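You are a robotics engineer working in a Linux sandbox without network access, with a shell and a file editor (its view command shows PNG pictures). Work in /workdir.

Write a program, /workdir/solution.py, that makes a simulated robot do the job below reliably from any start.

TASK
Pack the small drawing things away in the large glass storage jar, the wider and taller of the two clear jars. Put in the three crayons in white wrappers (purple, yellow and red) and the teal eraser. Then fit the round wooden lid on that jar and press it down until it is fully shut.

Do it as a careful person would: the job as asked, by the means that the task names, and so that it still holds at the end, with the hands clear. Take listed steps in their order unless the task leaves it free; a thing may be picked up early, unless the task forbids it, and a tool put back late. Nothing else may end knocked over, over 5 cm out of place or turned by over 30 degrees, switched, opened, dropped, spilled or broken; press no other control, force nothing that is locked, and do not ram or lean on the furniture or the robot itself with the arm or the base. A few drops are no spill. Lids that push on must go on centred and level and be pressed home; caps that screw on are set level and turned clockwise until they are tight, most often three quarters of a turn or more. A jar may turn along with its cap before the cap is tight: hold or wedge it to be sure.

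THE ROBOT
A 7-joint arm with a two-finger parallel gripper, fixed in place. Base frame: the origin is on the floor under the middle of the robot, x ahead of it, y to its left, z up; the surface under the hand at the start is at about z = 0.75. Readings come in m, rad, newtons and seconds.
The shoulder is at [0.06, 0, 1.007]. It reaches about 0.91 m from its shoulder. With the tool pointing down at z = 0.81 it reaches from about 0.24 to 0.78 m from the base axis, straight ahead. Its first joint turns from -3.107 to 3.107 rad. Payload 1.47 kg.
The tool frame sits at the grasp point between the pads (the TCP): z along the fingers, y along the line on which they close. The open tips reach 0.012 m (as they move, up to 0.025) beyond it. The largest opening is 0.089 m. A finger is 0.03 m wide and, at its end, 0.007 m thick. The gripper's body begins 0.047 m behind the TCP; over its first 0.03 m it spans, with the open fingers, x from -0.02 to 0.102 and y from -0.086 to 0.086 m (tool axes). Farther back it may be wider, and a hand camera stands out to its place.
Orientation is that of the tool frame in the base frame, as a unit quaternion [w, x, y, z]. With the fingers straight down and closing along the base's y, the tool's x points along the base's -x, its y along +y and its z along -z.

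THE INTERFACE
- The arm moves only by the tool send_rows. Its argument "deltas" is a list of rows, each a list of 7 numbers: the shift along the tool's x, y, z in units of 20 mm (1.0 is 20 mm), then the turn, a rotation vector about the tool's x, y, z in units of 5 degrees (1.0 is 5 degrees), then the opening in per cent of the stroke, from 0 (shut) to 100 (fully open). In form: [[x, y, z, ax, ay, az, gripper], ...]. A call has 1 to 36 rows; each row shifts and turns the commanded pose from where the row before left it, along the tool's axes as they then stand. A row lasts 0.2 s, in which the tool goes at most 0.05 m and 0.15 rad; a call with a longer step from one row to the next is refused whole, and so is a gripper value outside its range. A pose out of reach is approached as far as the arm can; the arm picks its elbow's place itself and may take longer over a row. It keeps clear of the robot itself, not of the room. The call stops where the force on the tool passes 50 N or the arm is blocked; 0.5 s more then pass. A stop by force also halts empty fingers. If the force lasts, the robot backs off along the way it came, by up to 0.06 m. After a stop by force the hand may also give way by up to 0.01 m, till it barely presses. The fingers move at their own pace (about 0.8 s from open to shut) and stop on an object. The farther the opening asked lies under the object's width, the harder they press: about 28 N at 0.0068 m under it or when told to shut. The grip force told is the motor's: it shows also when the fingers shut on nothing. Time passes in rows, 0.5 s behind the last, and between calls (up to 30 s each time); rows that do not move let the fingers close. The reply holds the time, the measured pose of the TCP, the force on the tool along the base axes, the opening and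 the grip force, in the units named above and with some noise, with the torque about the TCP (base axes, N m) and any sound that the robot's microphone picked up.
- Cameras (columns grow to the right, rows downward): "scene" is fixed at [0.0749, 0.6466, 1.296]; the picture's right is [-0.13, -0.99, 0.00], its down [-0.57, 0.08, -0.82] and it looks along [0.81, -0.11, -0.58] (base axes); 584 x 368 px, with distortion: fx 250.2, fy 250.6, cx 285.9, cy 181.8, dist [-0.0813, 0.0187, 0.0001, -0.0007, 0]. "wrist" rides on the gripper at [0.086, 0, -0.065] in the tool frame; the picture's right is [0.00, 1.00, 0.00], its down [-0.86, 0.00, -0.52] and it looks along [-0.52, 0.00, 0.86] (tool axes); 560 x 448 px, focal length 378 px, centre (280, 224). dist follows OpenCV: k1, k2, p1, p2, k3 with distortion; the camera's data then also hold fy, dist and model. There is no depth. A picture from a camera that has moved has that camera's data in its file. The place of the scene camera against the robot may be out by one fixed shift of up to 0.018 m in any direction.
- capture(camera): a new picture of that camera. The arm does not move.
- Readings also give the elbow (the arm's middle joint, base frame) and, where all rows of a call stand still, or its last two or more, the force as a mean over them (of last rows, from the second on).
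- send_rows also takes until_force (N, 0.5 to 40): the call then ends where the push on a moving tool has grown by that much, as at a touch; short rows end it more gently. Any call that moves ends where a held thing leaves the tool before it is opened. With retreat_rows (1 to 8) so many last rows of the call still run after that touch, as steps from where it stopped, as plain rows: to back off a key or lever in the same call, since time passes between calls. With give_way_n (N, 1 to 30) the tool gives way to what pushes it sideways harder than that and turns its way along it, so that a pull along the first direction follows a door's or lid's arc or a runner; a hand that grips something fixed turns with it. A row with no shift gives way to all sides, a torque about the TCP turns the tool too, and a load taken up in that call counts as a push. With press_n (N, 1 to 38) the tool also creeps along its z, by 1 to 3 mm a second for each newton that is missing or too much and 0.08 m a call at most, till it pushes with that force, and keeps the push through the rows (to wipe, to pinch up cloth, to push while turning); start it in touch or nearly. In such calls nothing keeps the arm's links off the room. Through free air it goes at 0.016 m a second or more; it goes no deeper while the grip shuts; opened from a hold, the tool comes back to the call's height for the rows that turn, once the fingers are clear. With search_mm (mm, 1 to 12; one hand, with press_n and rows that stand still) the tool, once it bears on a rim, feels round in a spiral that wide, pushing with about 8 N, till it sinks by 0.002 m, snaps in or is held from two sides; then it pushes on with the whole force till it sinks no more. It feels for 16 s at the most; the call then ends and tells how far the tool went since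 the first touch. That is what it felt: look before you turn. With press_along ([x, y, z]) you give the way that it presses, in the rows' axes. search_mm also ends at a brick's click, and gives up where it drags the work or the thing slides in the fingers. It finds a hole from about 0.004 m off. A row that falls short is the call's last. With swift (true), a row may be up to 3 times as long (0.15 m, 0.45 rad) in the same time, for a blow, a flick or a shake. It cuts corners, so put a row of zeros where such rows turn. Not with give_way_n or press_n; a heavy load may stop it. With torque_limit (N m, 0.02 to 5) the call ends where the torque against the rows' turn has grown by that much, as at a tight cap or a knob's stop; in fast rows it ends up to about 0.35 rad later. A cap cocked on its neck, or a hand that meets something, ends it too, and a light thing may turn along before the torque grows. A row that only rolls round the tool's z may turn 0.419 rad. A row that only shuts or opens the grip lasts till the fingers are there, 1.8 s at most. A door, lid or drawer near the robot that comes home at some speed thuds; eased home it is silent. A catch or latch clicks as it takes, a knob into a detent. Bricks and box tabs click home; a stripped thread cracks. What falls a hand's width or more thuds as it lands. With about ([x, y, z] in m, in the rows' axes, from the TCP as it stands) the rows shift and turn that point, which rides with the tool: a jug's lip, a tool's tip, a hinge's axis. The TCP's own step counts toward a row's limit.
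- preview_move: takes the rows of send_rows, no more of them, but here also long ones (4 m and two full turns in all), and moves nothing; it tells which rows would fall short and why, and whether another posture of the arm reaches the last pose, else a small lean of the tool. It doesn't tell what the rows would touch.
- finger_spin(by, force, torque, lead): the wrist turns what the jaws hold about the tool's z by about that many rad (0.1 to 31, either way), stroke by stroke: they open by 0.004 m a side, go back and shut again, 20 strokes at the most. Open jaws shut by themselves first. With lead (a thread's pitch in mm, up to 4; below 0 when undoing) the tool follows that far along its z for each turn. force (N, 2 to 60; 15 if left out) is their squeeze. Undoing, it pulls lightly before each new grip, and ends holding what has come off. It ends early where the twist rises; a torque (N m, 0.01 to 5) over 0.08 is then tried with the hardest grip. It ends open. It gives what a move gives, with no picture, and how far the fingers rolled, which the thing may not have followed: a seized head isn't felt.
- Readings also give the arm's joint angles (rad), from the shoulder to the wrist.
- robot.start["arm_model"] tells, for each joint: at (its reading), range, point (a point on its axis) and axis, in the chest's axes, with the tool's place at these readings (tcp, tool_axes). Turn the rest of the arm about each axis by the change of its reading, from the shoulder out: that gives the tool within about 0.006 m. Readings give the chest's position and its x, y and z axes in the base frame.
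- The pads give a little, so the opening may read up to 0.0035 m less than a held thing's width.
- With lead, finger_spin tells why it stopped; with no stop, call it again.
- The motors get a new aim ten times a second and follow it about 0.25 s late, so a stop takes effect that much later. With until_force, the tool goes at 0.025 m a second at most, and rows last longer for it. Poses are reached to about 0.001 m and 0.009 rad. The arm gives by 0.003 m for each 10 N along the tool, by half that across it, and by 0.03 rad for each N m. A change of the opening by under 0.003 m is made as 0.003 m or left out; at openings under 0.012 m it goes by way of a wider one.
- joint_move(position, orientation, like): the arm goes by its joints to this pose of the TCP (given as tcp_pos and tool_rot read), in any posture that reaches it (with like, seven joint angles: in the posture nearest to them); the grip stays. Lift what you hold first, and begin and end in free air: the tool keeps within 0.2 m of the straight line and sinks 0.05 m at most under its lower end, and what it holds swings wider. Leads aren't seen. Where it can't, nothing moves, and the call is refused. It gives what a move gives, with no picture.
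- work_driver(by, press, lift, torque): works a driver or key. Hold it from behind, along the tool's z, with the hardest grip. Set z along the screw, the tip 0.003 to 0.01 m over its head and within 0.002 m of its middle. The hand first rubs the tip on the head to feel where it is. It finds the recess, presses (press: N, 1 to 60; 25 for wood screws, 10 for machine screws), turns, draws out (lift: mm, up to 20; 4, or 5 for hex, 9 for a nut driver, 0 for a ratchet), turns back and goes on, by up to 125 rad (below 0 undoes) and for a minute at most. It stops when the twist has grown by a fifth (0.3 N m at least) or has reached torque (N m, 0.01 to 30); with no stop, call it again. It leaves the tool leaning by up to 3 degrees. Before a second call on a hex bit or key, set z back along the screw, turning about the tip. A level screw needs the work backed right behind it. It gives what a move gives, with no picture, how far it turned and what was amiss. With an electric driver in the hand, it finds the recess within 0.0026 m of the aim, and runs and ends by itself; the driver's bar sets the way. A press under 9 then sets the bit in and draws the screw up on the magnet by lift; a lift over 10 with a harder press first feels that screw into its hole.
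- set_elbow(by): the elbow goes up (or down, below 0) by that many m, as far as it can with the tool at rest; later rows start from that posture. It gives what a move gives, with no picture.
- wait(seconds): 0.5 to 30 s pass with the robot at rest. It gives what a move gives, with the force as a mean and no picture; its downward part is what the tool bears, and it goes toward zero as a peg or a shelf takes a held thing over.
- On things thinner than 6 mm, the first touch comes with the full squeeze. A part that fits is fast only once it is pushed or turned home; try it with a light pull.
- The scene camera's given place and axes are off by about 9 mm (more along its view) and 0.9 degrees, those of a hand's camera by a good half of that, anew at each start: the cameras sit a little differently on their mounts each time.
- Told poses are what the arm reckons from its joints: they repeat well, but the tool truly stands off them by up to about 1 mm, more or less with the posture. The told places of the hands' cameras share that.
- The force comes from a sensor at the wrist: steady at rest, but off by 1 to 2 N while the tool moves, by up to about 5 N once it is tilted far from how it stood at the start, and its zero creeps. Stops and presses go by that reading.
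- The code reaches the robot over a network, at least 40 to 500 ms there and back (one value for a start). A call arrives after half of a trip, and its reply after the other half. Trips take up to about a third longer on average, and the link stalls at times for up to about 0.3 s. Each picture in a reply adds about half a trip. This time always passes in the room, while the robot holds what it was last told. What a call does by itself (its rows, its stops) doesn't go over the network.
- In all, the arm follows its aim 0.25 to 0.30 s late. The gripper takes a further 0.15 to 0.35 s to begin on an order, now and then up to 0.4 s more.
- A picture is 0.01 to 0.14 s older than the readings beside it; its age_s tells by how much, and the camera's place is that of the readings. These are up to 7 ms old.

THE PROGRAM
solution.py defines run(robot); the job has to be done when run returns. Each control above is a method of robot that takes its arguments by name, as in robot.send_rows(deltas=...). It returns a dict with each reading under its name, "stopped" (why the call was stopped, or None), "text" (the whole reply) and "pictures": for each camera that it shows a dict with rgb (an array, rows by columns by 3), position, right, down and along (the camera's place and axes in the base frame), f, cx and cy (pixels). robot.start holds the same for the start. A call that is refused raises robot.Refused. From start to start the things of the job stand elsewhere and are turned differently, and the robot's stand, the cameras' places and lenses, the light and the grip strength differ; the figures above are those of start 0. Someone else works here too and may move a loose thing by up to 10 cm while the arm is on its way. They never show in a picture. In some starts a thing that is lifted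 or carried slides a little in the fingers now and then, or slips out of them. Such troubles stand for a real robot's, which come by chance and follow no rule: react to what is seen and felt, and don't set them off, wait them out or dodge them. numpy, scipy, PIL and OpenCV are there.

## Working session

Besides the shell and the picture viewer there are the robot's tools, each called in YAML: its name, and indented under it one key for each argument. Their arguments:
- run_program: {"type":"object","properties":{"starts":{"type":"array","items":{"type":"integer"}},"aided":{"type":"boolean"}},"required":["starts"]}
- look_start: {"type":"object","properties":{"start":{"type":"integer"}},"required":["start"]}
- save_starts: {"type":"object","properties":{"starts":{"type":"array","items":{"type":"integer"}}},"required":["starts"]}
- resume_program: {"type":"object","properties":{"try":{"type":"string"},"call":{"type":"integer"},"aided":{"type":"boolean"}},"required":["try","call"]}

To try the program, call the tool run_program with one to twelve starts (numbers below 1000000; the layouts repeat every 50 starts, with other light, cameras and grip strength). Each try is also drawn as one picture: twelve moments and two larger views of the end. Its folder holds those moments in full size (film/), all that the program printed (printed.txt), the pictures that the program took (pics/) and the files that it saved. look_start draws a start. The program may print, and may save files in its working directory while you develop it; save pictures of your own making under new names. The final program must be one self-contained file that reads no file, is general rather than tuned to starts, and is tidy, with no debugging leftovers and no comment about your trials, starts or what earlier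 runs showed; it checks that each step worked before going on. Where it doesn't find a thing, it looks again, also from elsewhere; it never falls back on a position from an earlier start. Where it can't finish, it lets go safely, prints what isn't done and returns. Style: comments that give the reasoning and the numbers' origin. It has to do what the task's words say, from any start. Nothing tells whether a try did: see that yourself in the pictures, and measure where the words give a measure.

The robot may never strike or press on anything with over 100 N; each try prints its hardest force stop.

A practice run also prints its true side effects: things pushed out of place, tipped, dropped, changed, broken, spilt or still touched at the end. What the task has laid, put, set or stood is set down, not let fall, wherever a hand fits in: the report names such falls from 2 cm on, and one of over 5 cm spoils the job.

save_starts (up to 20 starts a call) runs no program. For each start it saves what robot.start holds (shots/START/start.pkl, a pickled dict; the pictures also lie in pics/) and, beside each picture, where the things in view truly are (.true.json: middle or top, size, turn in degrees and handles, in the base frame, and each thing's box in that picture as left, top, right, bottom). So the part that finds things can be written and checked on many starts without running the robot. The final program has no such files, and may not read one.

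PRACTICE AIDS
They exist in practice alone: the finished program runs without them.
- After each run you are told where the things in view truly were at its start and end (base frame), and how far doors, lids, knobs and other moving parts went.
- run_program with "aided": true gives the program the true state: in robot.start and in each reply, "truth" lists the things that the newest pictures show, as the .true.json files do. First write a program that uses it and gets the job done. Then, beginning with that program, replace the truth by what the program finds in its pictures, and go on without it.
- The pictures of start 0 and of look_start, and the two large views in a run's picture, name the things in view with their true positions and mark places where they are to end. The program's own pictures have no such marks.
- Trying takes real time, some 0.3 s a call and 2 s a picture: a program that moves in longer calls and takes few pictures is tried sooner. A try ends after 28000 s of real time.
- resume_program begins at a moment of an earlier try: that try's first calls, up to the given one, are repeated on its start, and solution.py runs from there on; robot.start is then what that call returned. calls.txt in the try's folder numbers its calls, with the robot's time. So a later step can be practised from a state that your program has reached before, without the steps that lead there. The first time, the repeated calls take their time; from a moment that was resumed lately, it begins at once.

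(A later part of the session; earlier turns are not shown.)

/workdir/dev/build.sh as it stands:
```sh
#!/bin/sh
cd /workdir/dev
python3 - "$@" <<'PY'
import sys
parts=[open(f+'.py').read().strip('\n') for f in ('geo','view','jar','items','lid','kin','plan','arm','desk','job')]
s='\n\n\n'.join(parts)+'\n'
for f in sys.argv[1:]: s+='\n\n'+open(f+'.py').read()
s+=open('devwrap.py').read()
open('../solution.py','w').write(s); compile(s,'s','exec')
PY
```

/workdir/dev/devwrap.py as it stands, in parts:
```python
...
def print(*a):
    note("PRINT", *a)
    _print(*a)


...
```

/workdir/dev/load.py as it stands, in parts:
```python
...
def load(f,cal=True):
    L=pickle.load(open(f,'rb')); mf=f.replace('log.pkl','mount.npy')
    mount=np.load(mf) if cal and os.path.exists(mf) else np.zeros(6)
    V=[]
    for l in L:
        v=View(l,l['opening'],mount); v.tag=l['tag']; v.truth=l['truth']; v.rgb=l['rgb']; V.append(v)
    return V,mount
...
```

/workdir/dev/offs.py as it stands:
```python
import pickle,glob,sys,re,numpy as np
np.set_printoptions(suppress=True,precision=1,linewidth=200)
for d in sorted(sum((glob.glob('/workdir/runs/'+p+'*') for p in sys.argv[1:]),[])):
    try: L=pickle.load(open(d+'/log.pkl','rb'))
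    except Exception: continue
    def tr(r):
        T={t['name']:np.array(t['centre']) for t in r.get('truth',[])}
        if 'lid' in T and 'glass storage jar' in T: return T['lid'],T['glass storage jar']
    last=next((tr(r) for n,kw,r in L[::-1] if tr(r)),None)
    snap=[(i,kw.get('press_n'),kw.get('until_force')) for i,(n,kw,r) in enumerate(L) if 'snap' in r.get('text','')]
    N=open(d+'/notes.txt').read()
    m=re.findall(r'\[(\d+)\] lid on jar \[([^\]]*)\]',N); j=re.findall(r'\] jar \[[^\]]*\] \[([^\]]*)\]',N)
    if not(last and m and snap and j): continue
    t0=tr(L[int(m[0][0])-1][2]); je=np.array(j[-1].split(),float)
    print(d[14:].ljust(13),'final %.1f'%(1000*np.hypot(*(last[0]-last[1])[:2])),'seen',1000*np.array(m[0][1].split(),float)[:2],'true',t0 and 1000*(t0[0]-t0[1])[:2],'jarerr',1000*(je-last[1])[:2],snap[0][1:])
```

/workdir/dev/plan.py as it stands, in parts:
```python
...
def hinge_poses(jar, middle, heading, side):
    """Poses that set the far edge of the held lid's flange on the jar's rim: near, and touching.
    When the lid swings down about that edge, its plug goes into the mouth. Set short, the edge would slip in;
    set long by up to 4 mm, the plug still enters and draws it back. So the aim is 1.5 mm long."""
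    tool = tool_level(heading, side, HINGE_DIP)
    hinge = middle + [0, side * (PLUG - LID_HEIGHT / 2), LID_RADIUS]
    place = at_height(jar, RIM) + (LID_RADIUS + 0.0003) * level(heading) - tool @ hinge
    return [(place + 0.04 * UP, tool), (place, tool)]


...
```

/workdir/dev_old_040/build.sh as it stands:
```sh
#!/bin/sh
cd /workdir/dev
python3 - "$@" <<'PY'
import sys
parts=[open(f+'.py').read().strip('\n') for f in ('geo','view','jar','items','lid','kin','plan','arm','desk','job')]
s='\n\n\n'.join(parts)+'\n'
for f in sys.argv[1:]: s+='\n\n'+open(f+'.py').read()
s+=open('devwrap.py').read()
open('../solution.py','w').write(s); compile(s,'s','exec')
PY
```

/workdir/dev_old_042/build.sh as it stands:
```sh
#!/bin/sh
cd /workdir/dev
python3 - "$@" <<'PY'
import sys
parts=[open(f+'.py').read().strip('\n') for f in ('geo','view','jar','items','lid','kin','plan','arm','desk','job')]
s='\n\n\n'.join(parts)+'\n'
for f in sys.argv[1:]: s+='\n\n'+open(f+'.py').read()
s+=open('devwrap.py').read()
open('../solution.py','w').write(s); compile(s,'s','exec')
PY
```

run_program:
  starts: [113,117,114,50,65,18,121,122]
  aided: true

```text
start 113: the program ran to its end; ended at 147 s after 77 calls; force stops 0; side effects: none; picture: runs/047_start113/film.png
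truly, at the start (base frame, m): crayon middle [0.153, 0.449, 0.754], turned 54.0 degrees; glass storage jar middle [0.515, 0.397, 0.832], turned 127.0 degrees; crayon middle [0.433, 0.25, 0.754], turned -23.0 degrees; crayon middle [0.349, 0.43, 0.754], turned 153.0 degrees; eraser middle [0.337, 0.309, 0.756], turned -136.0 degrees
truly, at the end (base frame, m): crayon middle [0.153, 0.449, 0.754], turned 54.0 degrees; glass storage jar middle [0.516, 0.397, 0.832], turned 127.0 degrees; crayon middle [0.433, 0.25, 0.754], turned -23.0 degrees; crayon middle [0.349, 0.43, 0.754], turned 153.0 degrees; eraser middle [0.337, 0.309, 0.756], turned -136.0 degrees; lid middle [0.516, 0.397, 0.917], turned 179.0 degrees; wooden paint box lid middle [0.627, 0.506, 0.837], turned to 112.0 degrees (shut 0.0, open 112.0); blue paintbrush middle [0.73, 0.295, 0.852], turned -5.0 degrees; glass jar middle [0.696, 0.407, 0.802], turned 135.0 degrees; yellow paintbrush middle [0.78, 0.299, 0.852], turned 115.0 degrees; green paintbrush middle [0.759, 0.253, 0.851], turned -126.0 degrees; bamboo slats middle [0.515, 0.587, 0.763], turned to 100.2 degrees (shut 100.0, open 0.0); bamboo slats middle [0.517, 0.585, 0.756], turned to 57.9 degrees (shut 58.0, open 0.0); bamboo slats middle [0.505, 0.596, 0.762], turned to 47.8 degrees (shut 48.0, open 0.0); bamboo slats middle [0.502, 0.599, 0.751], turned to -0.0 degrees (shut 30.0, open 0.0); bamboo slats middle [0.494, 0.608, 0.756], turned to -8.8 degrees (shut -9.0, open 0.0)
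truly, parts that move: wooden paint box lid turns from 0 (shut) to 112 (open) degrees: 112 at the start, 112 to 112 on the way, 112 at the end; brass hook turns from 0 (shut) to 80 (open) degrees: 80 at the start, 80 to 80 on the way, 80 at the end; bamboo slats turns from 100 (shut) to 0 (open) degrees: 100.2 at the start, 100.2 to 100.2 on the way, 100.2 at the end; bamboo slats turns from 58 (shut) to 0 (open) degrees: 57.9 at the start, 57.9 to 57.9 on the way, 57.9 at the end; bamboo slats turns from 48 (shut) to 0 (open) degrees: 47.8 at the start, 47.8 to 47.8 on the way, 47.8 at the end; bamboo slats turns from 30 (shut) to 0 (open) degrees: -0 at the start, -0 to -0 on the way, -0 at the end; bamboo slats turns from -9 (shut) to 0 (open) degrees: -8.8 at the start, -8.8 to -8.8 on the way, -8.8 at the end; bamboo slats turns from -17 (shut) to 0 (open) degrees: -17 at the start, -17 to -17 on the way, -17 at the end

start 117: the program ran to its end; ended at 215 s after 94 calls; force stops 0; side effects: none; picture: runs/047_start117/film.png
truly, at the start (base frame, m): crayon middle [0.38, 0.371, 0.754], turned 158.0 degrees; glass storage jar middle [0.584, 0.369, 0.832], turned 113.0 degrees; crayon middle [0.325, 0.619, 0.754], turned -101.0 degrees; crayon middle [0.332, 0.332, 0.754], turned -43.0 degrees; eraser middle [0.365, 0.539, 0.756], turned 94.0 degrees
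truly, at the end (base frame, m): crayon middle [0.38, 0.371, 0.754], turned 158.0 degrees; glass storage jar middle [0.584, 0.37, 0.832], turned 113.0 degrees; crayon middle [0.325, 0.619, 0.754], turned -101.0 degrees; crayon middle [0.332, 0.332, 0.754], turned -43.0 degrees; eraser middle [0.365, 0.539, 0.756], turned 94.0 degrees; lid middle [0.584, 0.37, 0.917], turned 174.0 degrees; blue paintbrush middle [0.73, 0.366, 0.852], turned -5.0 degrees; green paintbrush middle [0.759, 0.324, 0.851], turned -126.0 degrees; yellow paintbrush middle [0.78, 0.37, 0.852], turned 115.0 degrees; wooden paint box lid middle [0.627, 0.577, 0.837], turned to 112.0 degrees (shut 0.0, open 112.0); glass jar middle [0.697, 0.477, 0.802], turned 135.0 degrees; brush pot middle [0.757, 0.354, 0.805], turned 135.0 degrees; bamboo slats middle [0.515, 0.658, 0.763], turned to 100.2 degrees (shut 100.0, open 0.0); bamboo slats middle [0.517, 0.655, 0.756], turned to 57.9 degrees (shut 58.0, open 0.0); wooden paint box middle [0.69, 0.655, 0.765], turned 141.0 degrees; cobalt blue paint tube middle [0.7, 0.66, 0.765], turned -176.0 degrees
truly, parts that move: wooden paint box lid turns from 0 (shut) to 112 (open) degrees: 112 at the start, 112 to 112 on the way, 112 at the end; brass hook turns from 0 (shut) to 80 (open) degrees: 80 at the start, 80 to 80 on the way, 80 at the end; water mist bottle trigger turns from 0 (shut) to 20 (open) degrees: -0 at the start, -0 to -0 on the way, -0 at the end; bamboo slats turns from 100 (shut) to 0 (open) degrees: 100.2 at the start, 100.2 to 100.2 on the way, 100.2 at the end; bamboo slats turns from 58 (shut) to 0 (open) degrees: 57.9 at the start, 57.9 to 57.9 on the way, 57.9 at the end; bamboo slats turns from 48 (shut) to 0 (open) degrees: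 47.8 at the start, 47.8 to 47.8 on the way, 47.8 at the end; bamboo slats turns from 30 (shut) to 0 (open) degrees: -0 at the start, -0 to -0 on the way, -0 at the end; bamboo slats turns from 100 (shut) to 0 (open) degrees: 100.2 at the start, 100.2 to 100.2 on the way, 100.2 at the end

start 114: the program ran to its end; ended at 187 s after 92 calls; force stops 0; side effects: none; picture: runs/047_start114/film.png
truly, at the start (base frame, m): crayon middle [0.486, 0.486, 0.754], turned -23.0 degrees; glass storage jar middle [0.639, 0.305, 0.832], turned 67.0 degrees; crayon middle [0.246, 0.554, 0.754], turned -137.0 degrees; crayon middle [0.235, 0.423, 0.754], turned 11.0 degrees; eraser middle [0.429, 0.291, 0.756], turned 164.0 degrees
truly, at the end (base frame, m): crayon middle [0.486, 0.486, 0.754], turned -23.0 degrees; glass storage jar middle [0.639, 0.305, 0.832], turned 67.0 degrees; crayon middle [0.246, 0.554, 0.754], turned -137.0 degrees; crayon middle [0.235, 0.423, 0.754], turned 11.0 degrees; eraser middle [0.429, 0.291, 0.756], turned 164.0 degrees; lid middle [0.639, 0.305, 0.917], turned 157.0 degrees; blue paintbrush middle [0.765, 0.331, 0.852], turned -5.0 degrees; green paintbrush middle [0.795, 0.288, 0.851], turned -126.0 degrees; yellow paintbrush middle [0.815, 0.334, 0.852], turned 115.0 degrees; brush pot middle [0.792, 0.318, 0.805], turned 135.0 degrees; glass jar middle [0.732, 0.442, 0.802], turned 135.0 degrees; wooden paint box lid middle [0.662, 0.542, 0.837], turned to 112.0 degrees (shut 0.0, open 112.0); bamboo slats middle [0.55, 0.622, 0.763], turned to 100.2 degrees (shut 100.0, open 0.0)
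truly, parts that move: wooden paint box lid turns from 0 (shut) to 112 (open) degrees: 112 at the start, 112 to 112 on the way, 112 at the end; brass hook turns from 0 (shut) to 80 (open) degrees: 80 at the start, 80 to 80 on the way, 80 at the end; bamboo slats turns from 100 (shut) to 0 (open) degrees: 100.2 at the start, 100.2 to 100.2 on the way, 100.2 at the end; bamboo slats turns from 58 (shut) to 0 (open) degrees: 57.9 at the start, 57.9 to 57.9 on the way, 57.9 at the end; bamboo slats turns from 48 (shut) to 0 (open) degrees: 47.8 at the start, 47.8 to 47.8 on the way, 47.8 at the end; bamboo slats turns from -9 (shut) to 0 (open) degrees: -8.8 at the start, -8.8 to -8.8 on the way, -8.8 at the end; bamboo slats turns from 100 (shut) to 0 (open) degrees: 100.2 at the start, 100.2 to 100.2 on the way, 100.2 at the end

start 50: the program ran to its end; ended at 158 s after 77 calls; force stops 0; side effects: none; picture: runs/047_start50/film.png
truly, at the start (base frame, m): crayon middle [0.363, 0.521, 0.754], turned -15.0 degrees; glass storage jar middle [0.695, 0.258, 0.832], turned 48.0 degrees; crayon middle [0.281, 0.588, 0.754], turned 14.0 degrees; crayon middle [0.363, 0.315, 0.754], turned 62.0 degrees; eraser middle [0.473, 0.397, 0.756], turned 29.0 degrees
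truly, at the end (base frame, m): crayon middle [0.363, 0.521, 0.754], turned -15.0 degrees; glass storage jar middle [0.695, 0.258, 0.832], turned 48.0 degrees; crayon middle [0.281, 0.588, 0.754], turned 14.0 degrees; crayon middle [0.363, 0.315, 0.754], turned 62.0 degrees; eraser middle [0.473, 0.397, 0.756], turned 29.0 degrees; lid middle [0.695, 0.26, 0.917], turned 150.0 degrees; blue paintbrush middle [0.801, 0.295, 0.852], turned -5.0 degrees; green paintbrush middle [0.83, 0.253, 0.851], turned -126.0 degrees; yellow paintbrush middle [0.851, 0.299, 0.852], turned 115.0 degrees; brush pot middle [0.827, 0.283, 0.805], turned 135.0 degrees; glass jar middle [0.767, 0.407, 0.802], turned 135.0 degrees; wooden paint box lid middle [0.697, 0.506, 0.837], turned to 112.0 degrees (shut 0.0, open 112.0); masking tape middle [0.948, 0.17, 0.762], turned 135.0 degrees; water mist bottle trigger middle [1.048, 0.07, 0.93], turned to -0.0 degrees (shut 0.0, open 20.0)
truly, parts that move: wooden paint box lid turns from 0 (shut) to 112 (open) degrees: 112 at the start, 112 to 112 on the way, 112 at the end; brass hook turns from 0 (shut) to 80 (open) degrees: 80 at the start, 80 to 80 on the way, 80 at the end; water mist bottle trigger turns from 0 (shut) to 20 (open) degrees: -0 at the start, -0 to -0 on the way, -0 at the end; bamboo slats turns from 100 (shut) to 0 (open) degrees: 100.2 at the start, 100.2 to 100.2 on the way, 100.2 at the end; bamboo slats turns from 58 (shut) to 0 (open) degrees: 57.9 at the start, 57.9 to 57.9 on the way, 57.9 at the end; bamboo slats turns from 48 (shut) to 0 (open) degrees: 47.8 at the start, 47.8 to 47.8 on the way, 47.8 at the end

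start 65: the program ran to its end; ended at 153 s after 75 calls; force stops 0; side effects: none; picture: runs/047_start65/film.png
truly, at the start (base frame, m): crayon middle [0.431, 0.301, 0.754], turned -52.0 degrees; glass storage jar middle [0.504, 0.381, 0.832], turned 65.0 degrees; crayon middle [0.449, 0.524, 0.754], turned -172.0 degrees; crayon middle [0.317, 0.589, 0.754], turned 74.0 degrees; eraser middle [0.245, 0.639, 0.756], turned 6.0 degrees
truly, at the end (base frame, m): crayon middle [0.431, 0.301, 0.754], turned -52.0 degrees; glass storage jar middle [0.504, 0.381, 0.832], turned 65.0 degrees; crayon middle [0.449, 0.524, 0.754], turned -172.0 degrees; crayon middle [0.317, 0.589, 0.754], turned 74.0 degrees; eraser middle [0.245, 0.639, 0.756], turned 6.0 degrees; lid middle [0.504, 0.381, 0.917], turned 168.0 degrees; brass hook middle [0.6, 0.568, 0.899], turned to 80.0 degrees (shut 0.0, open 80.0); blue paintbrush middle [0.73, 0.366, 0.852], turned -5.0 degrees; wooden paint box lid middle [0.627, 0.577, 0.837], turned to 112.0 degrees (shut 0.0, open 112.0); yellow paintbrush middle [0.78, 0.37, 0.852], turned 115.0 degrees; glass jar middle [0.696, 0.477, 0.802], turned 135.0 degrees; brush pot middle [0.757, 0.354, 0.805], turned 135.0 degrees; bamboo slats middle [0.515, 0.658, 0.763], turned to 100.2 degrees (shut 100.0, open 0.0); bamboo slats middle [0.517, 0.655, 0.756], turned to 57.9 degrees (shut 58.0, open 0.0); bamboo slats middle [0.505, 0.667, 0.762], turned to 47.8 degrees (shut 48.0, open 0.0); bamboo slats middle [0.502, 0.67, 0.751], turned to -0.0 degrees (shut 30.0, open 0.0)
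truly, parts that move: brass hook turns from 0 (shut) to 80 (open) degrees: 80 at the start, 80 to 80 on the way, 80 at the end; wooden paint box lid turns from 0 (shut) to 112 (open) degrees: 112 at the start, 112 to 112 on the way, 112 at the end; bamboo slats turns from 100 (shut) to 0 (open) degrees: 100.2 at the start, 100.2 to 100.2 on the way, 100.2 at the end; bamboo slats turns from 58 (shut) to 0 (open) degrees: 57.9 at the start, 57.9 to 57.9 on the way, 57.9 at the end; bamboo slats turns from 48 (shut) to 0 (open) degrees: 47.8 at the start, 47.8 to 47.8 on the way, 47.8 at the end; bamboo slats turns from 30 (shut) to 0 (open) degrees: -0 at the start, -0 to -0 on the way, -0 at the end

start 18: the program ran to its end; ended at 140 s after 78 calls; force stops 0; side effects: none; picture: runs/047_start18/film.png
truly, at the start (base frame, m): crayon middle [0.467, 0.466, 0.754], turned 128.0 degrees; glass storage jar middle [0.467, 0.245, 0.832], turned 17.0 degrees; crayon middle [0.535, 0.361, 0.754], turned 70.0 degrees; crayon middle [0.3, 0.402, 0.754], turned 31.0 degrees; eraser middle [0.598, 0.316, 0.756], turned 50.0 degrees
truly, at the end (base frame, m): crayon middle [0.467, 0.466, 0.754], turned 128.0 degrees; glass storage jar middle [0.467, 0.245, 0.832], turned 17.0 degrees; crayon middle [0.535, 0.361, 0.754], turned 70.0 degrees; crayon middle [0.3, 0.402, 0.754], turned 31.0 degrees; eraser middle [0.598, 0.316, 0.756], turned 50.0 degrees; lid middle [0.467, 0.245, 0.917], turned 171.0 degrees; brass hook middle [0.671, 0.498, 0.899], turned to 80.0 degrees (shut 0.0, open 80.0); blue paintbrush middle [0.801, 0.295, 0.852], turned -5.0 degrees; green paintbrush middle [0.83, 0.253, 0.851], turned -126.0 degrees;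 wooden paint box lid middle [0.697, 0.506, 0.837], turned to 112.0 degrees (shut 0.0, open 112.0); glass jar middle [0.767, 0.407, 0.802], turned 135.0 degrees; yellow paintbrush middle [0.851, 0.299, 0.852], turned 115.0 degrees; brush pot middle [0.827, 0.283, 0.805], turned 135.0 degrees
truly, parts that move: brass hook turns from 0 (shut) to 80 (open) degrees: 80 at the start, 80 to 80 on the way, 80 at the end; wooden paint box lid turns from 0 (shut) to 112 (open) degrees: 112 at the start, 112 to 112 on the way, 112 at the end; bamboo slats turns from 100 (shut) to 0 (open) degrees: 100.2 at the start, 100.2 to 100.2 on the way, 100.2 at the end; bamboo slats turns from 58 (shut) to 0 (open) degrees: 57.9 at the start, 57.9 to 57.9 on the way, 57.9 at the end; bamboo slats turns from 48 (shut) to 0 (open) degrees: 47.8 at the start, 47.8 to 47.8 on the way, 47.8 at the end; water mist bottle trigger turns from 0 (shut) to 20 (open) degrees: -0 at the start, -0 to -0 on the way, -0 at the end; bamboo slats turns from 30 (shut) to 0 (open) degrees: -0 at the start, -0 to -0 on the way, -0 at the end

start 121: the program ran to its end; ended at 176 s after 80 calls; force stops 0; side effects: none; picture: runs/047_start121/film.png
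truly, at the start (base frame, m): crayon middle [0.453, 0.267, 0.754], turned -55.0 degrees; glass storage jar middle [0.564, 0.317, 0.832], turned -166.0 degrees; crayon middle [0.366, 0.566, 0.754], turned -129.0 degrees; crayon middle [0.496, 0.429, 0.754], turned 18.0 degrees; eraser middle [0.342, 0.38, 0.756], turned -177.0 degrees
truly, at the end (base frame, m): crayon middle [0.453, 0.267, 0.754], turned -55.0 degrees; glass storage jar middle [0.565, 0.317, 0.832], turned -166.0 degrees; crayon middle [0.366, 0.566, 0.754], turned -129.0 degrees; crayon middle [0.496, 0.429, 0.754], turned 18.0 degrees; eraser middle [0.342, 0.38, 0.756], turned -177.0 degrees; lid middle [0.565, 0.317, 0.917], turned 170.0 degrees; wooden paint box lid middle [0.697, 0.506, 0.837], turned to 112.0 degrees (shut 0.0, open 112.0); glass jar middle [0.767, 0.407, 0.802], turned 135.0 degrees; bamboo slats middle [0.585, 0.587, 0.763], turned to 100.2 degrees (shut 100.0, open 0.0); bamboo slats middle [0.588, 0.585, 0.756], turned to 57.9 degrees (shut 58.0, open 0.0); bamboo slats middle [0.576, 0.596, 0.762], turned to 47.8 degrees (shut 48.0, open 0.0); black paintbrush middle [0.587, 0.612, 0.755], turned -45.0 degrees; bamboo slats middle [0.573, 0.599, 0.751], turned to -0.0 degrees (shut 30.0, open 0.0); bamboo slats middle [0.565, 0.608, 0.756], turned to -8.8 degrees (shut -9.0, open 0.0); pencil middle [0.629, 0.6, 0.754], turned 142.0 degrees; bamboo slats middle [0.553, 0.62, 0.754], turned to -17.0 degrees (shut -17.0, open 0.0)
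truly, parts that move: wooden paint box lid turns from 0 (shut) to 112 (open) degrees: 112 at the start, 112 to 112 on the way, 112 at the end; brass hook turns from 0 (shut) to 80 (open) degrees: 80 at the start, 80 to 80 on the way, 80 at the end; bamboo slats turns from 100 (shut) to 0 (open) degrees: 100.2 at the start, 100.2 to 100.2 on the way, 100.2 at the end; bamboo slats turns from 58 (shut) to 0 (open) degrees: 57.9 at the start, 57.9 to 57.9 on the way, 57.9 at the end; bamboo slats turns from 48 (shut) to 0 (open) degrees: 47.8 at the start, 47.8 to 47.8 on the way, 47.8 at the end; bamboo slats turns from 30 (shut) to 0 (open) degrees: -0 at the start, -0 to -0 on the way, -0 at the end; bamboo slats turns from -9 (shut) to 0 (open) degrees: -8.8 at the start, -8.8 to -8.8 on the way, -8.8 at the end; bamboo slats turns from -17 (shut) to 0 (open) degrees: -17 at the start, -17 to -17 on the way, -17 at the end

start 122: the program ran to its end; ended at 148 s after 80 calls; force stops 0; side effects: none; picture: runs/047_start122/film.png
truly, at the start (base frame, m): crayon middle [0.377, 0.65, 0.754], turned 175.0 degrees; glass storage jar middle [0.629, 0.396, 0.832], turned -170.0 degrees; crayon middle [0.527, 0.49, 0.754], turned -119.0 degrees; crayon middle [0.118, 0.658, 0.754], turned 130.0 degrees; eraser middle [0.392, 0.333, 0.756], turned -105.0 degrees
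truly, at the end (base frame, m): crayon middle [0.377, 0.65, 0.754], turned 175.0 degrees; glass storage jar middle [0.629, 0.396, 0.832], turned -170.0 degrees; crayon middle [0.527, 0.49, 0.754], turned -119.0 degrees; crayon middle [0.118, 0.658, 0.754], turned 130.0 degrees; eraser middle [0.392, 0.333, 0.756], turned -105.0 degrees; lid middle [0.629, 0.396, 0.917], turned 154.0 degrees; blue paintbrush middle [0.801, 0.366, 0.852], turned -5.0 degrees; wooden paint box lid middle [0.697, 0.577, 0.837], turned to 112.0 degrees (shut 0.0, open 112.0); yellow paintbrush middle [0.851, 0.37, 0.852], turned 115.0 degrees; glass jar middle [0.767, 0.477, 0.802], turned 135.0 degrees; brush pot middle [0.827, 0.354, 0.805], turned 135.0 degrees; bamboo slats middle [0.585, 0.658, 0.763], turned to 100.2 degrees (shut 100.0, open 0.0); bamboo slats middle [0.588, 0.655, 0.756], turned to 57.9 degrees (shut 58.0, open 0.0); bamboo slats middle [0.576, 0.667, 0.762], turned to 47.8 degrees (shut 48.0, open 0.0); bamboo slats middle [0.573, 0.67, 0.751], turned to -0.0 degrees (shut 30.0, open 0.0); pencil middle [0.629, 0.671, 0.754], turned 142.0 degrees
truly, parts that move: wooden paint box lid turns from 0 (shut) to 112 (open) degrees: 112 at the start, 112 to 112 on the way, 112 at the end; brass hook turns from 0 (shut) to 80 (open) degrees: 80 at the start, 80 to 80 on the way, 80 at the end; bamboo slats turns from 100 (shut) to 0 (open) degrees: 100.2 at the start, 100.2 to 100.2 on the way, 100.2 at the end; bamboo slats turns from 58 (shut) to 0 (open) degrees: 57.9 at the start, 57.9 to 57.9 on the way, 57.9 at the end; bamboo slats turns from 48 (shut) to 0 (open) degrees: 47.8 at the start, 47.8 to 47.8 on the way, 47.8 at the end; water mist bottle trigger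 turns from 0 (shut) to 20 (open) degrees: -0 at the start, -0 to -0 on the way, -0 at the end; bamboo slats turns from 58 (shut) to 0 (open) degrees: 57.9 at the start, 57.9 to 57.9 on the way, 57.9 at the end; bamboo slats turns from -9 (shut) to 0 (open) degrees: -8.8 at the start, -8.8 to -8.8 on the way, -8.8 at the end
```

```bash
cd /workdir; python3 dev/offs.py 047; grep -h -E "PRINT|draw" runs/047*/notes.txt; grep -h "hinge" runs/047*/notes.txt | grep -v plan | cut -c1-80
```

```text
047_start113  final 0.0 seen [-0.   2.4] true [0. 3.] jarerr [-0.6  0.3] (12, None)
047_start114  final 0.0 seen [0.1 1.8] true [0. 2.] jarerr [ 0.2 -0.4] (12, None)
047_start117  final 0.0 seen [0.2 1.6] true [0. 1.] jarerr [-0.1 -0.8] (20, None)
047_start121  final 0.0 seen [0.1 3.1] true [0. 2.] jarerr [-0.7  1.1] (20, None)
047_start122  final 0.0 seen [-0.5  1. ] true [0. 1.] jarerr [-2.1  0.2] (20, None)
047_start18   final 0.0 seen [0.5 2.7] true [0. 3.] jarerr [ 0.9 -1. ] (20, None)
047_start50   final 2.0 seen [1.2 3. ] true [1. 3.] jarerr [-0.2  1.3] (4, None)
047_start65   final 0.0 seen [-0.6  1.8] true [-1.  3.] jarerr [-0.1  0.4] (4, None)
[51] hinge 60.000 [-0.      0.0003 -0.0003] [0.0, -0.1, 0.6] [-0.237  0.489  0.5
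[66] hinge 50.000 [ 0.0009  0.0007 -0.0012] [-0.3, 0.7, 0.5] [0.007 0.435 0.126 
[66] hinge 60.000 [-0.0002  0.     -0.0016] [-1.1, 2.4, 1.3] [-0.195  0.567  0.4
[51] hinge 60.000 [ 0.0006  0.0009 -0.0011] [0.8, 1.5, 0.3] [-0.298  0.436  0.46
[52] hinge 50.000 [-0.0002 -0.0004 -0.0044] [0.5, 1.2, -0.4] [-0.133  0.574  0.4
[50] hinge 60.000 [ 0.0005  0.     -0.0008] [0.2, 0.0, -0.1] [-0.459  0.126  0.4
[53] hinge 50.000 [-0.0002  0.0013 -0.0003] [-0.1, 0.9, 0.2] [-0.274  0.534  0.3
[50] hinge 60.000 [-0.0001  0.0003 -0.0013] [-0.4, -0.2, -0.1] [-0.279  0.438  0
```

```bash
cd /workdir; sed -i 's/(LID_RADIUS + 0.0003) \* level(heading) - tool @ hinge/(LID_RADIUS + 0.0015) * level(heading) - tool @ hinge/' dev/plan.py; cat > dev/presslog.py <<'EOF'
import pickle,sys,numpy as np
np.set_printoptions(suppress=True,precision=1,linewidth=200)
for run in sys.argv[1:]:
    L=pickle.load(open(f'/workdir/runs/{run}/log.pkl','rb')); print('==',run)
    s=[i for i,(n,kw,r) in enumerate(L) if 'snap' in r.get('text','')][0]
    for i in range(s-3,min(s+4,len(L))):
        n,kw,r=L[i]; T={t['name']:t for t in r.get('truth',[])}
        l,j=T.get('lid'),T.get('glass storage jar')
        print(i,n[:4],kw.get('press_n'),kw.get('until_force'),l and j and 1000*(np.array(l['centre'])-j['centre']),l and l['tilt'],'tcp',j and 1000*(np.array(r['tcp_pos'])-j['centre']),r['wrist_force'],'SNAP'*('snap' in r['text']))
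EOF
python3 dev/presslog.py 047_start50 041_start50 041_start65 047_start65 047_start122
```

```text
== 047_start50
68 send None 2 [ 1.  3. 85.] 0 tcp [ 10.4   8.6 129.9] [0.1, -0.4, 0.2] 
69 send None 2 [ 1.  3. 85.] 0 tcp [ 11.5   8.6 124. ] [0.0, -0.3, 0.0] 
70 send 4 None [ 1.  3. 85.] 0 tcp [ 10.    7.6 124. ] [0.6, 1.5, 4.2] 
71 send 4 None [ 0.  2. 85.] 1 tcp [ 10.    6.4 124.7] [0.2, 2.1, 4.3] SNAP
72 send 12 None [ 1.  2. 85.] 0 tcp [  9.9   7.  124.2] [-3.1, 1.9, 11.6] 
73 send None None [ 0.  2. 85.] 0 tcp [ 10.4   3.5 124.8] [0.3, -0.1, 0.4] 
74 send None None [ 0.  2. 85.] 0 tcp [ 10.9   8.2 136.3] [0.2, -0.1, -0.1] 
== 041_start50Traceback (most recent call last):
  File "/workdir/dev/presslog.py", line 9, in <module>
    print(i,n[:4],kw.get('press_n'),kw.get('until_force'),l and j and 1000*(np.array(l['centre'])-j['centre']),l and l['tilt'],'tcp',j and 1000*(np.array(r['tcp_pos'])-j['centre']),r['wrist_force'],'SNAP'*('snap' in r['text']))
                                                                                                                                                          ~^^^^^^^^^^^
KeyError: 'tcp_pos'
```

```bash
cd /workdir; sed -i "s/        l,j=T.get('lid')/        if 'tcp_pos' not in r: continue\n        l,j=T.get('lid')/; s/range(s-3,/range(s-4,/" dev/presslog.py; python3 dev/presslog.py 041_start50 041_start65 047_start65 047_start122 047_start113 | cut -c1-110
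```

```text
== 041_start50
234 send None None [ 2.  2. 85.] 0 tcp [ 12.1   7.2 169.6] [0.3, -0.6, 0.2] 
236 send None None [ 2.  2. 85.] 0 tcp [ 12.6   7.4 142. ] [0.0, -0.2, 0.1] 
237 send None 2 [ 2.  2. 85.] 0 tcp [ 12.4   7.8 128.3] [0.1, 0.1, 0.1] 
238 send None 2 [ 2.  2. 85.] 0 tcp [ 11.6   6.6 123.8] [0.5, -0.5, 0.7] SNAP
239 send 12 None [ 2.  2. 85.] 0 tcp [ 11.4   6.4 123.9] [0.1, 0.2, 11.8] 
240 send None None [ 2.  2. 85.] 0 tcp [  9.4   4.9 124.3] [0.3, -0.2, 0.1] 
241 send None None [ 2.  2. 85.] 0 tcp [ 11.8   8.1 135.7] [0.0, -0.3, 0.1] 
== 041_start65
167 send None 2 [-1.  3. 85.] 0 tcp [ -1.    2.  126.7] [0.3, 0.3, -0.5] 
168 send None 2 [-1.  3. 85.] 0 tcp [ -1.5   2.1 121.7] [0.0, -0.3, 0.5] 
169 send 4 None [-1.  2. 85.] 0 tcp [ -0.5   1.1 121.8] [-0.6, 1.6, 3.6] 
170 send 4 None [-1.  2. 85.] 0 tcp [  0.1  -1.4 121.5] [-0.8, -0.2, 4.6] 
171 send 4 None [-1.  2. 85.] 0 tcp [  0.4  -0.9 121.5] [-1.0, -1.9, 4.9] SNAP
172 send 12 None [-1.  3. 85.] 0 tcp [  0.5  -0.7 121.8] [-2.0, -4.5, 13.0] 
173 send None None [-1.  2. 85.] 0 tcp [ -1.4   0.8 124.6] [0.0, -0.4, -0.2] 
174 send None None [-1.  2. 85.] 0 tcp [ -1.1   1.4 134.5] [0.0, -0.2, -0.4] 
== 047_start65
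64 send None None [-1.  3. 85.] 0 tcp [ -0.5   2.2 140. ] [-0.3, 0.0, 0.1] 
65 send None 2 [-1.  3. 85.] 0 tcp [ -0.5   2.5 126.8] [0.0, -0.2, -0.2] 
66 send None 2 [-1.  3. 85.] 0 tcp [ -0.4   2.6 121.6] [-0.4, -0.3, 0.7] 
67 send 4 None [-1.  3. 85.] 0 tcp [ -0.2   2.6 121.6] [-0.9, 1.9, 4.1] 
68 send 4 None [ 0.  1. 85.] 0 tcp [  0.7  -0.4 121.9] [-1.1, -0.5, 4.9] SNAP
69 send 12 None [ 0.  0. 85.] 0 tcp [  1.   -0.9 122. ] [-2.1, -3.4, 11.4] 
70 send None None [ 0.  0. 85.] 0 tcp [  0.1   0.5 125.9] [-0.1, -0.1, 0.3] 
71 send None None [ 0.  0. 85.] 0 tcp [ -0.5   1.5 133.1] [0.0, -0.5, 0.0] 
== 047_start122
68 send None 2 [ 0.  1. 86.] 0 tcp [  7.    7.9 124.6] [0.3, 0.3, 0.7] 
69 send 4 None [ 0.  0. 86.] 0 tcp [  7.3   7.4 124.6] [-0.1, -0.1, 4.7] 
70 send 4 None [ 0.  0. 86.] 0 tcp [  7.2   7.1 124.7] [1.2, 1.6, 4.5] 
71 send 12 None [ 1.  0. 86.] 0 tcp [  7.7   7.3 124.6] [-1.7, 0.6, 11.9] 
72 send 20 None [ 0.  0. 85.] 0 tcp [  7.    7.  123.5] [-3.6, -0.4, 18.8] SNAP
73 send 28 None [ 1.  0. 85.] 0 tcp [  7.8   6.7 124. ] [-6.3, -2.2, 27.2] 
74 send None None [ 0.  0. 85.] 0 tcp [  7.2   7.4 123.6] [-3.3, 0.1, 16.0] 
75 send None None [-1.  0. 85.] 0 tcp [  6.7   6.7 123.8] [1.3, 1.7, 2.9] 
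== 047_start113
66 send None 2 [ 0.  3. 86.] 0 tcp [  0.6   3.3 127.3] [0.1, -0.6, 0.0] 
67 send None 2 [ 0.  2. 86.] 0 tcp [  0.3   2.7 123.5] [-0.1, -0.4, 0.7] 
68 send 4 None [ 1.  0. 86.] 0 tcp [  0.8   1.1 123.2] [0.0, 0.0, 3.9] 
69 send 4 None [ 0. -1. 86.] 0 tcp [  0.4   0.6 123.2] [0.9, 0.7, 4.8] 
70 send 12 None [ 0.  0. 85.] 0 tcp [  0.6   1.2 122.3] [-0.3, 0.5, 11.2] SNAP
71 send 20 None [ 0.  0. 85.] 0 tcp [  0.6   1.1 122.3] [-2.6, -0.4, 20.1] 
72 send None None [ 0. -1. 85.] 1 tcp [  0.2   0.5 122.4] [1.0, 1.3, 5.2] 
73 send None None [ 0.  0. 85.] 0 tcp [ -1.    1.1 129.7] [0.0, -0.2, -0.2] 
```

```bash
cd /workdir; python3 dev/final.py /tmp/final.py; cmp /tmp/final.py dev/final_v1.py && echo same; dev/build.sh
```

```text
never used: []
attributes never read: []
undefined: []
1773 lines
same
```

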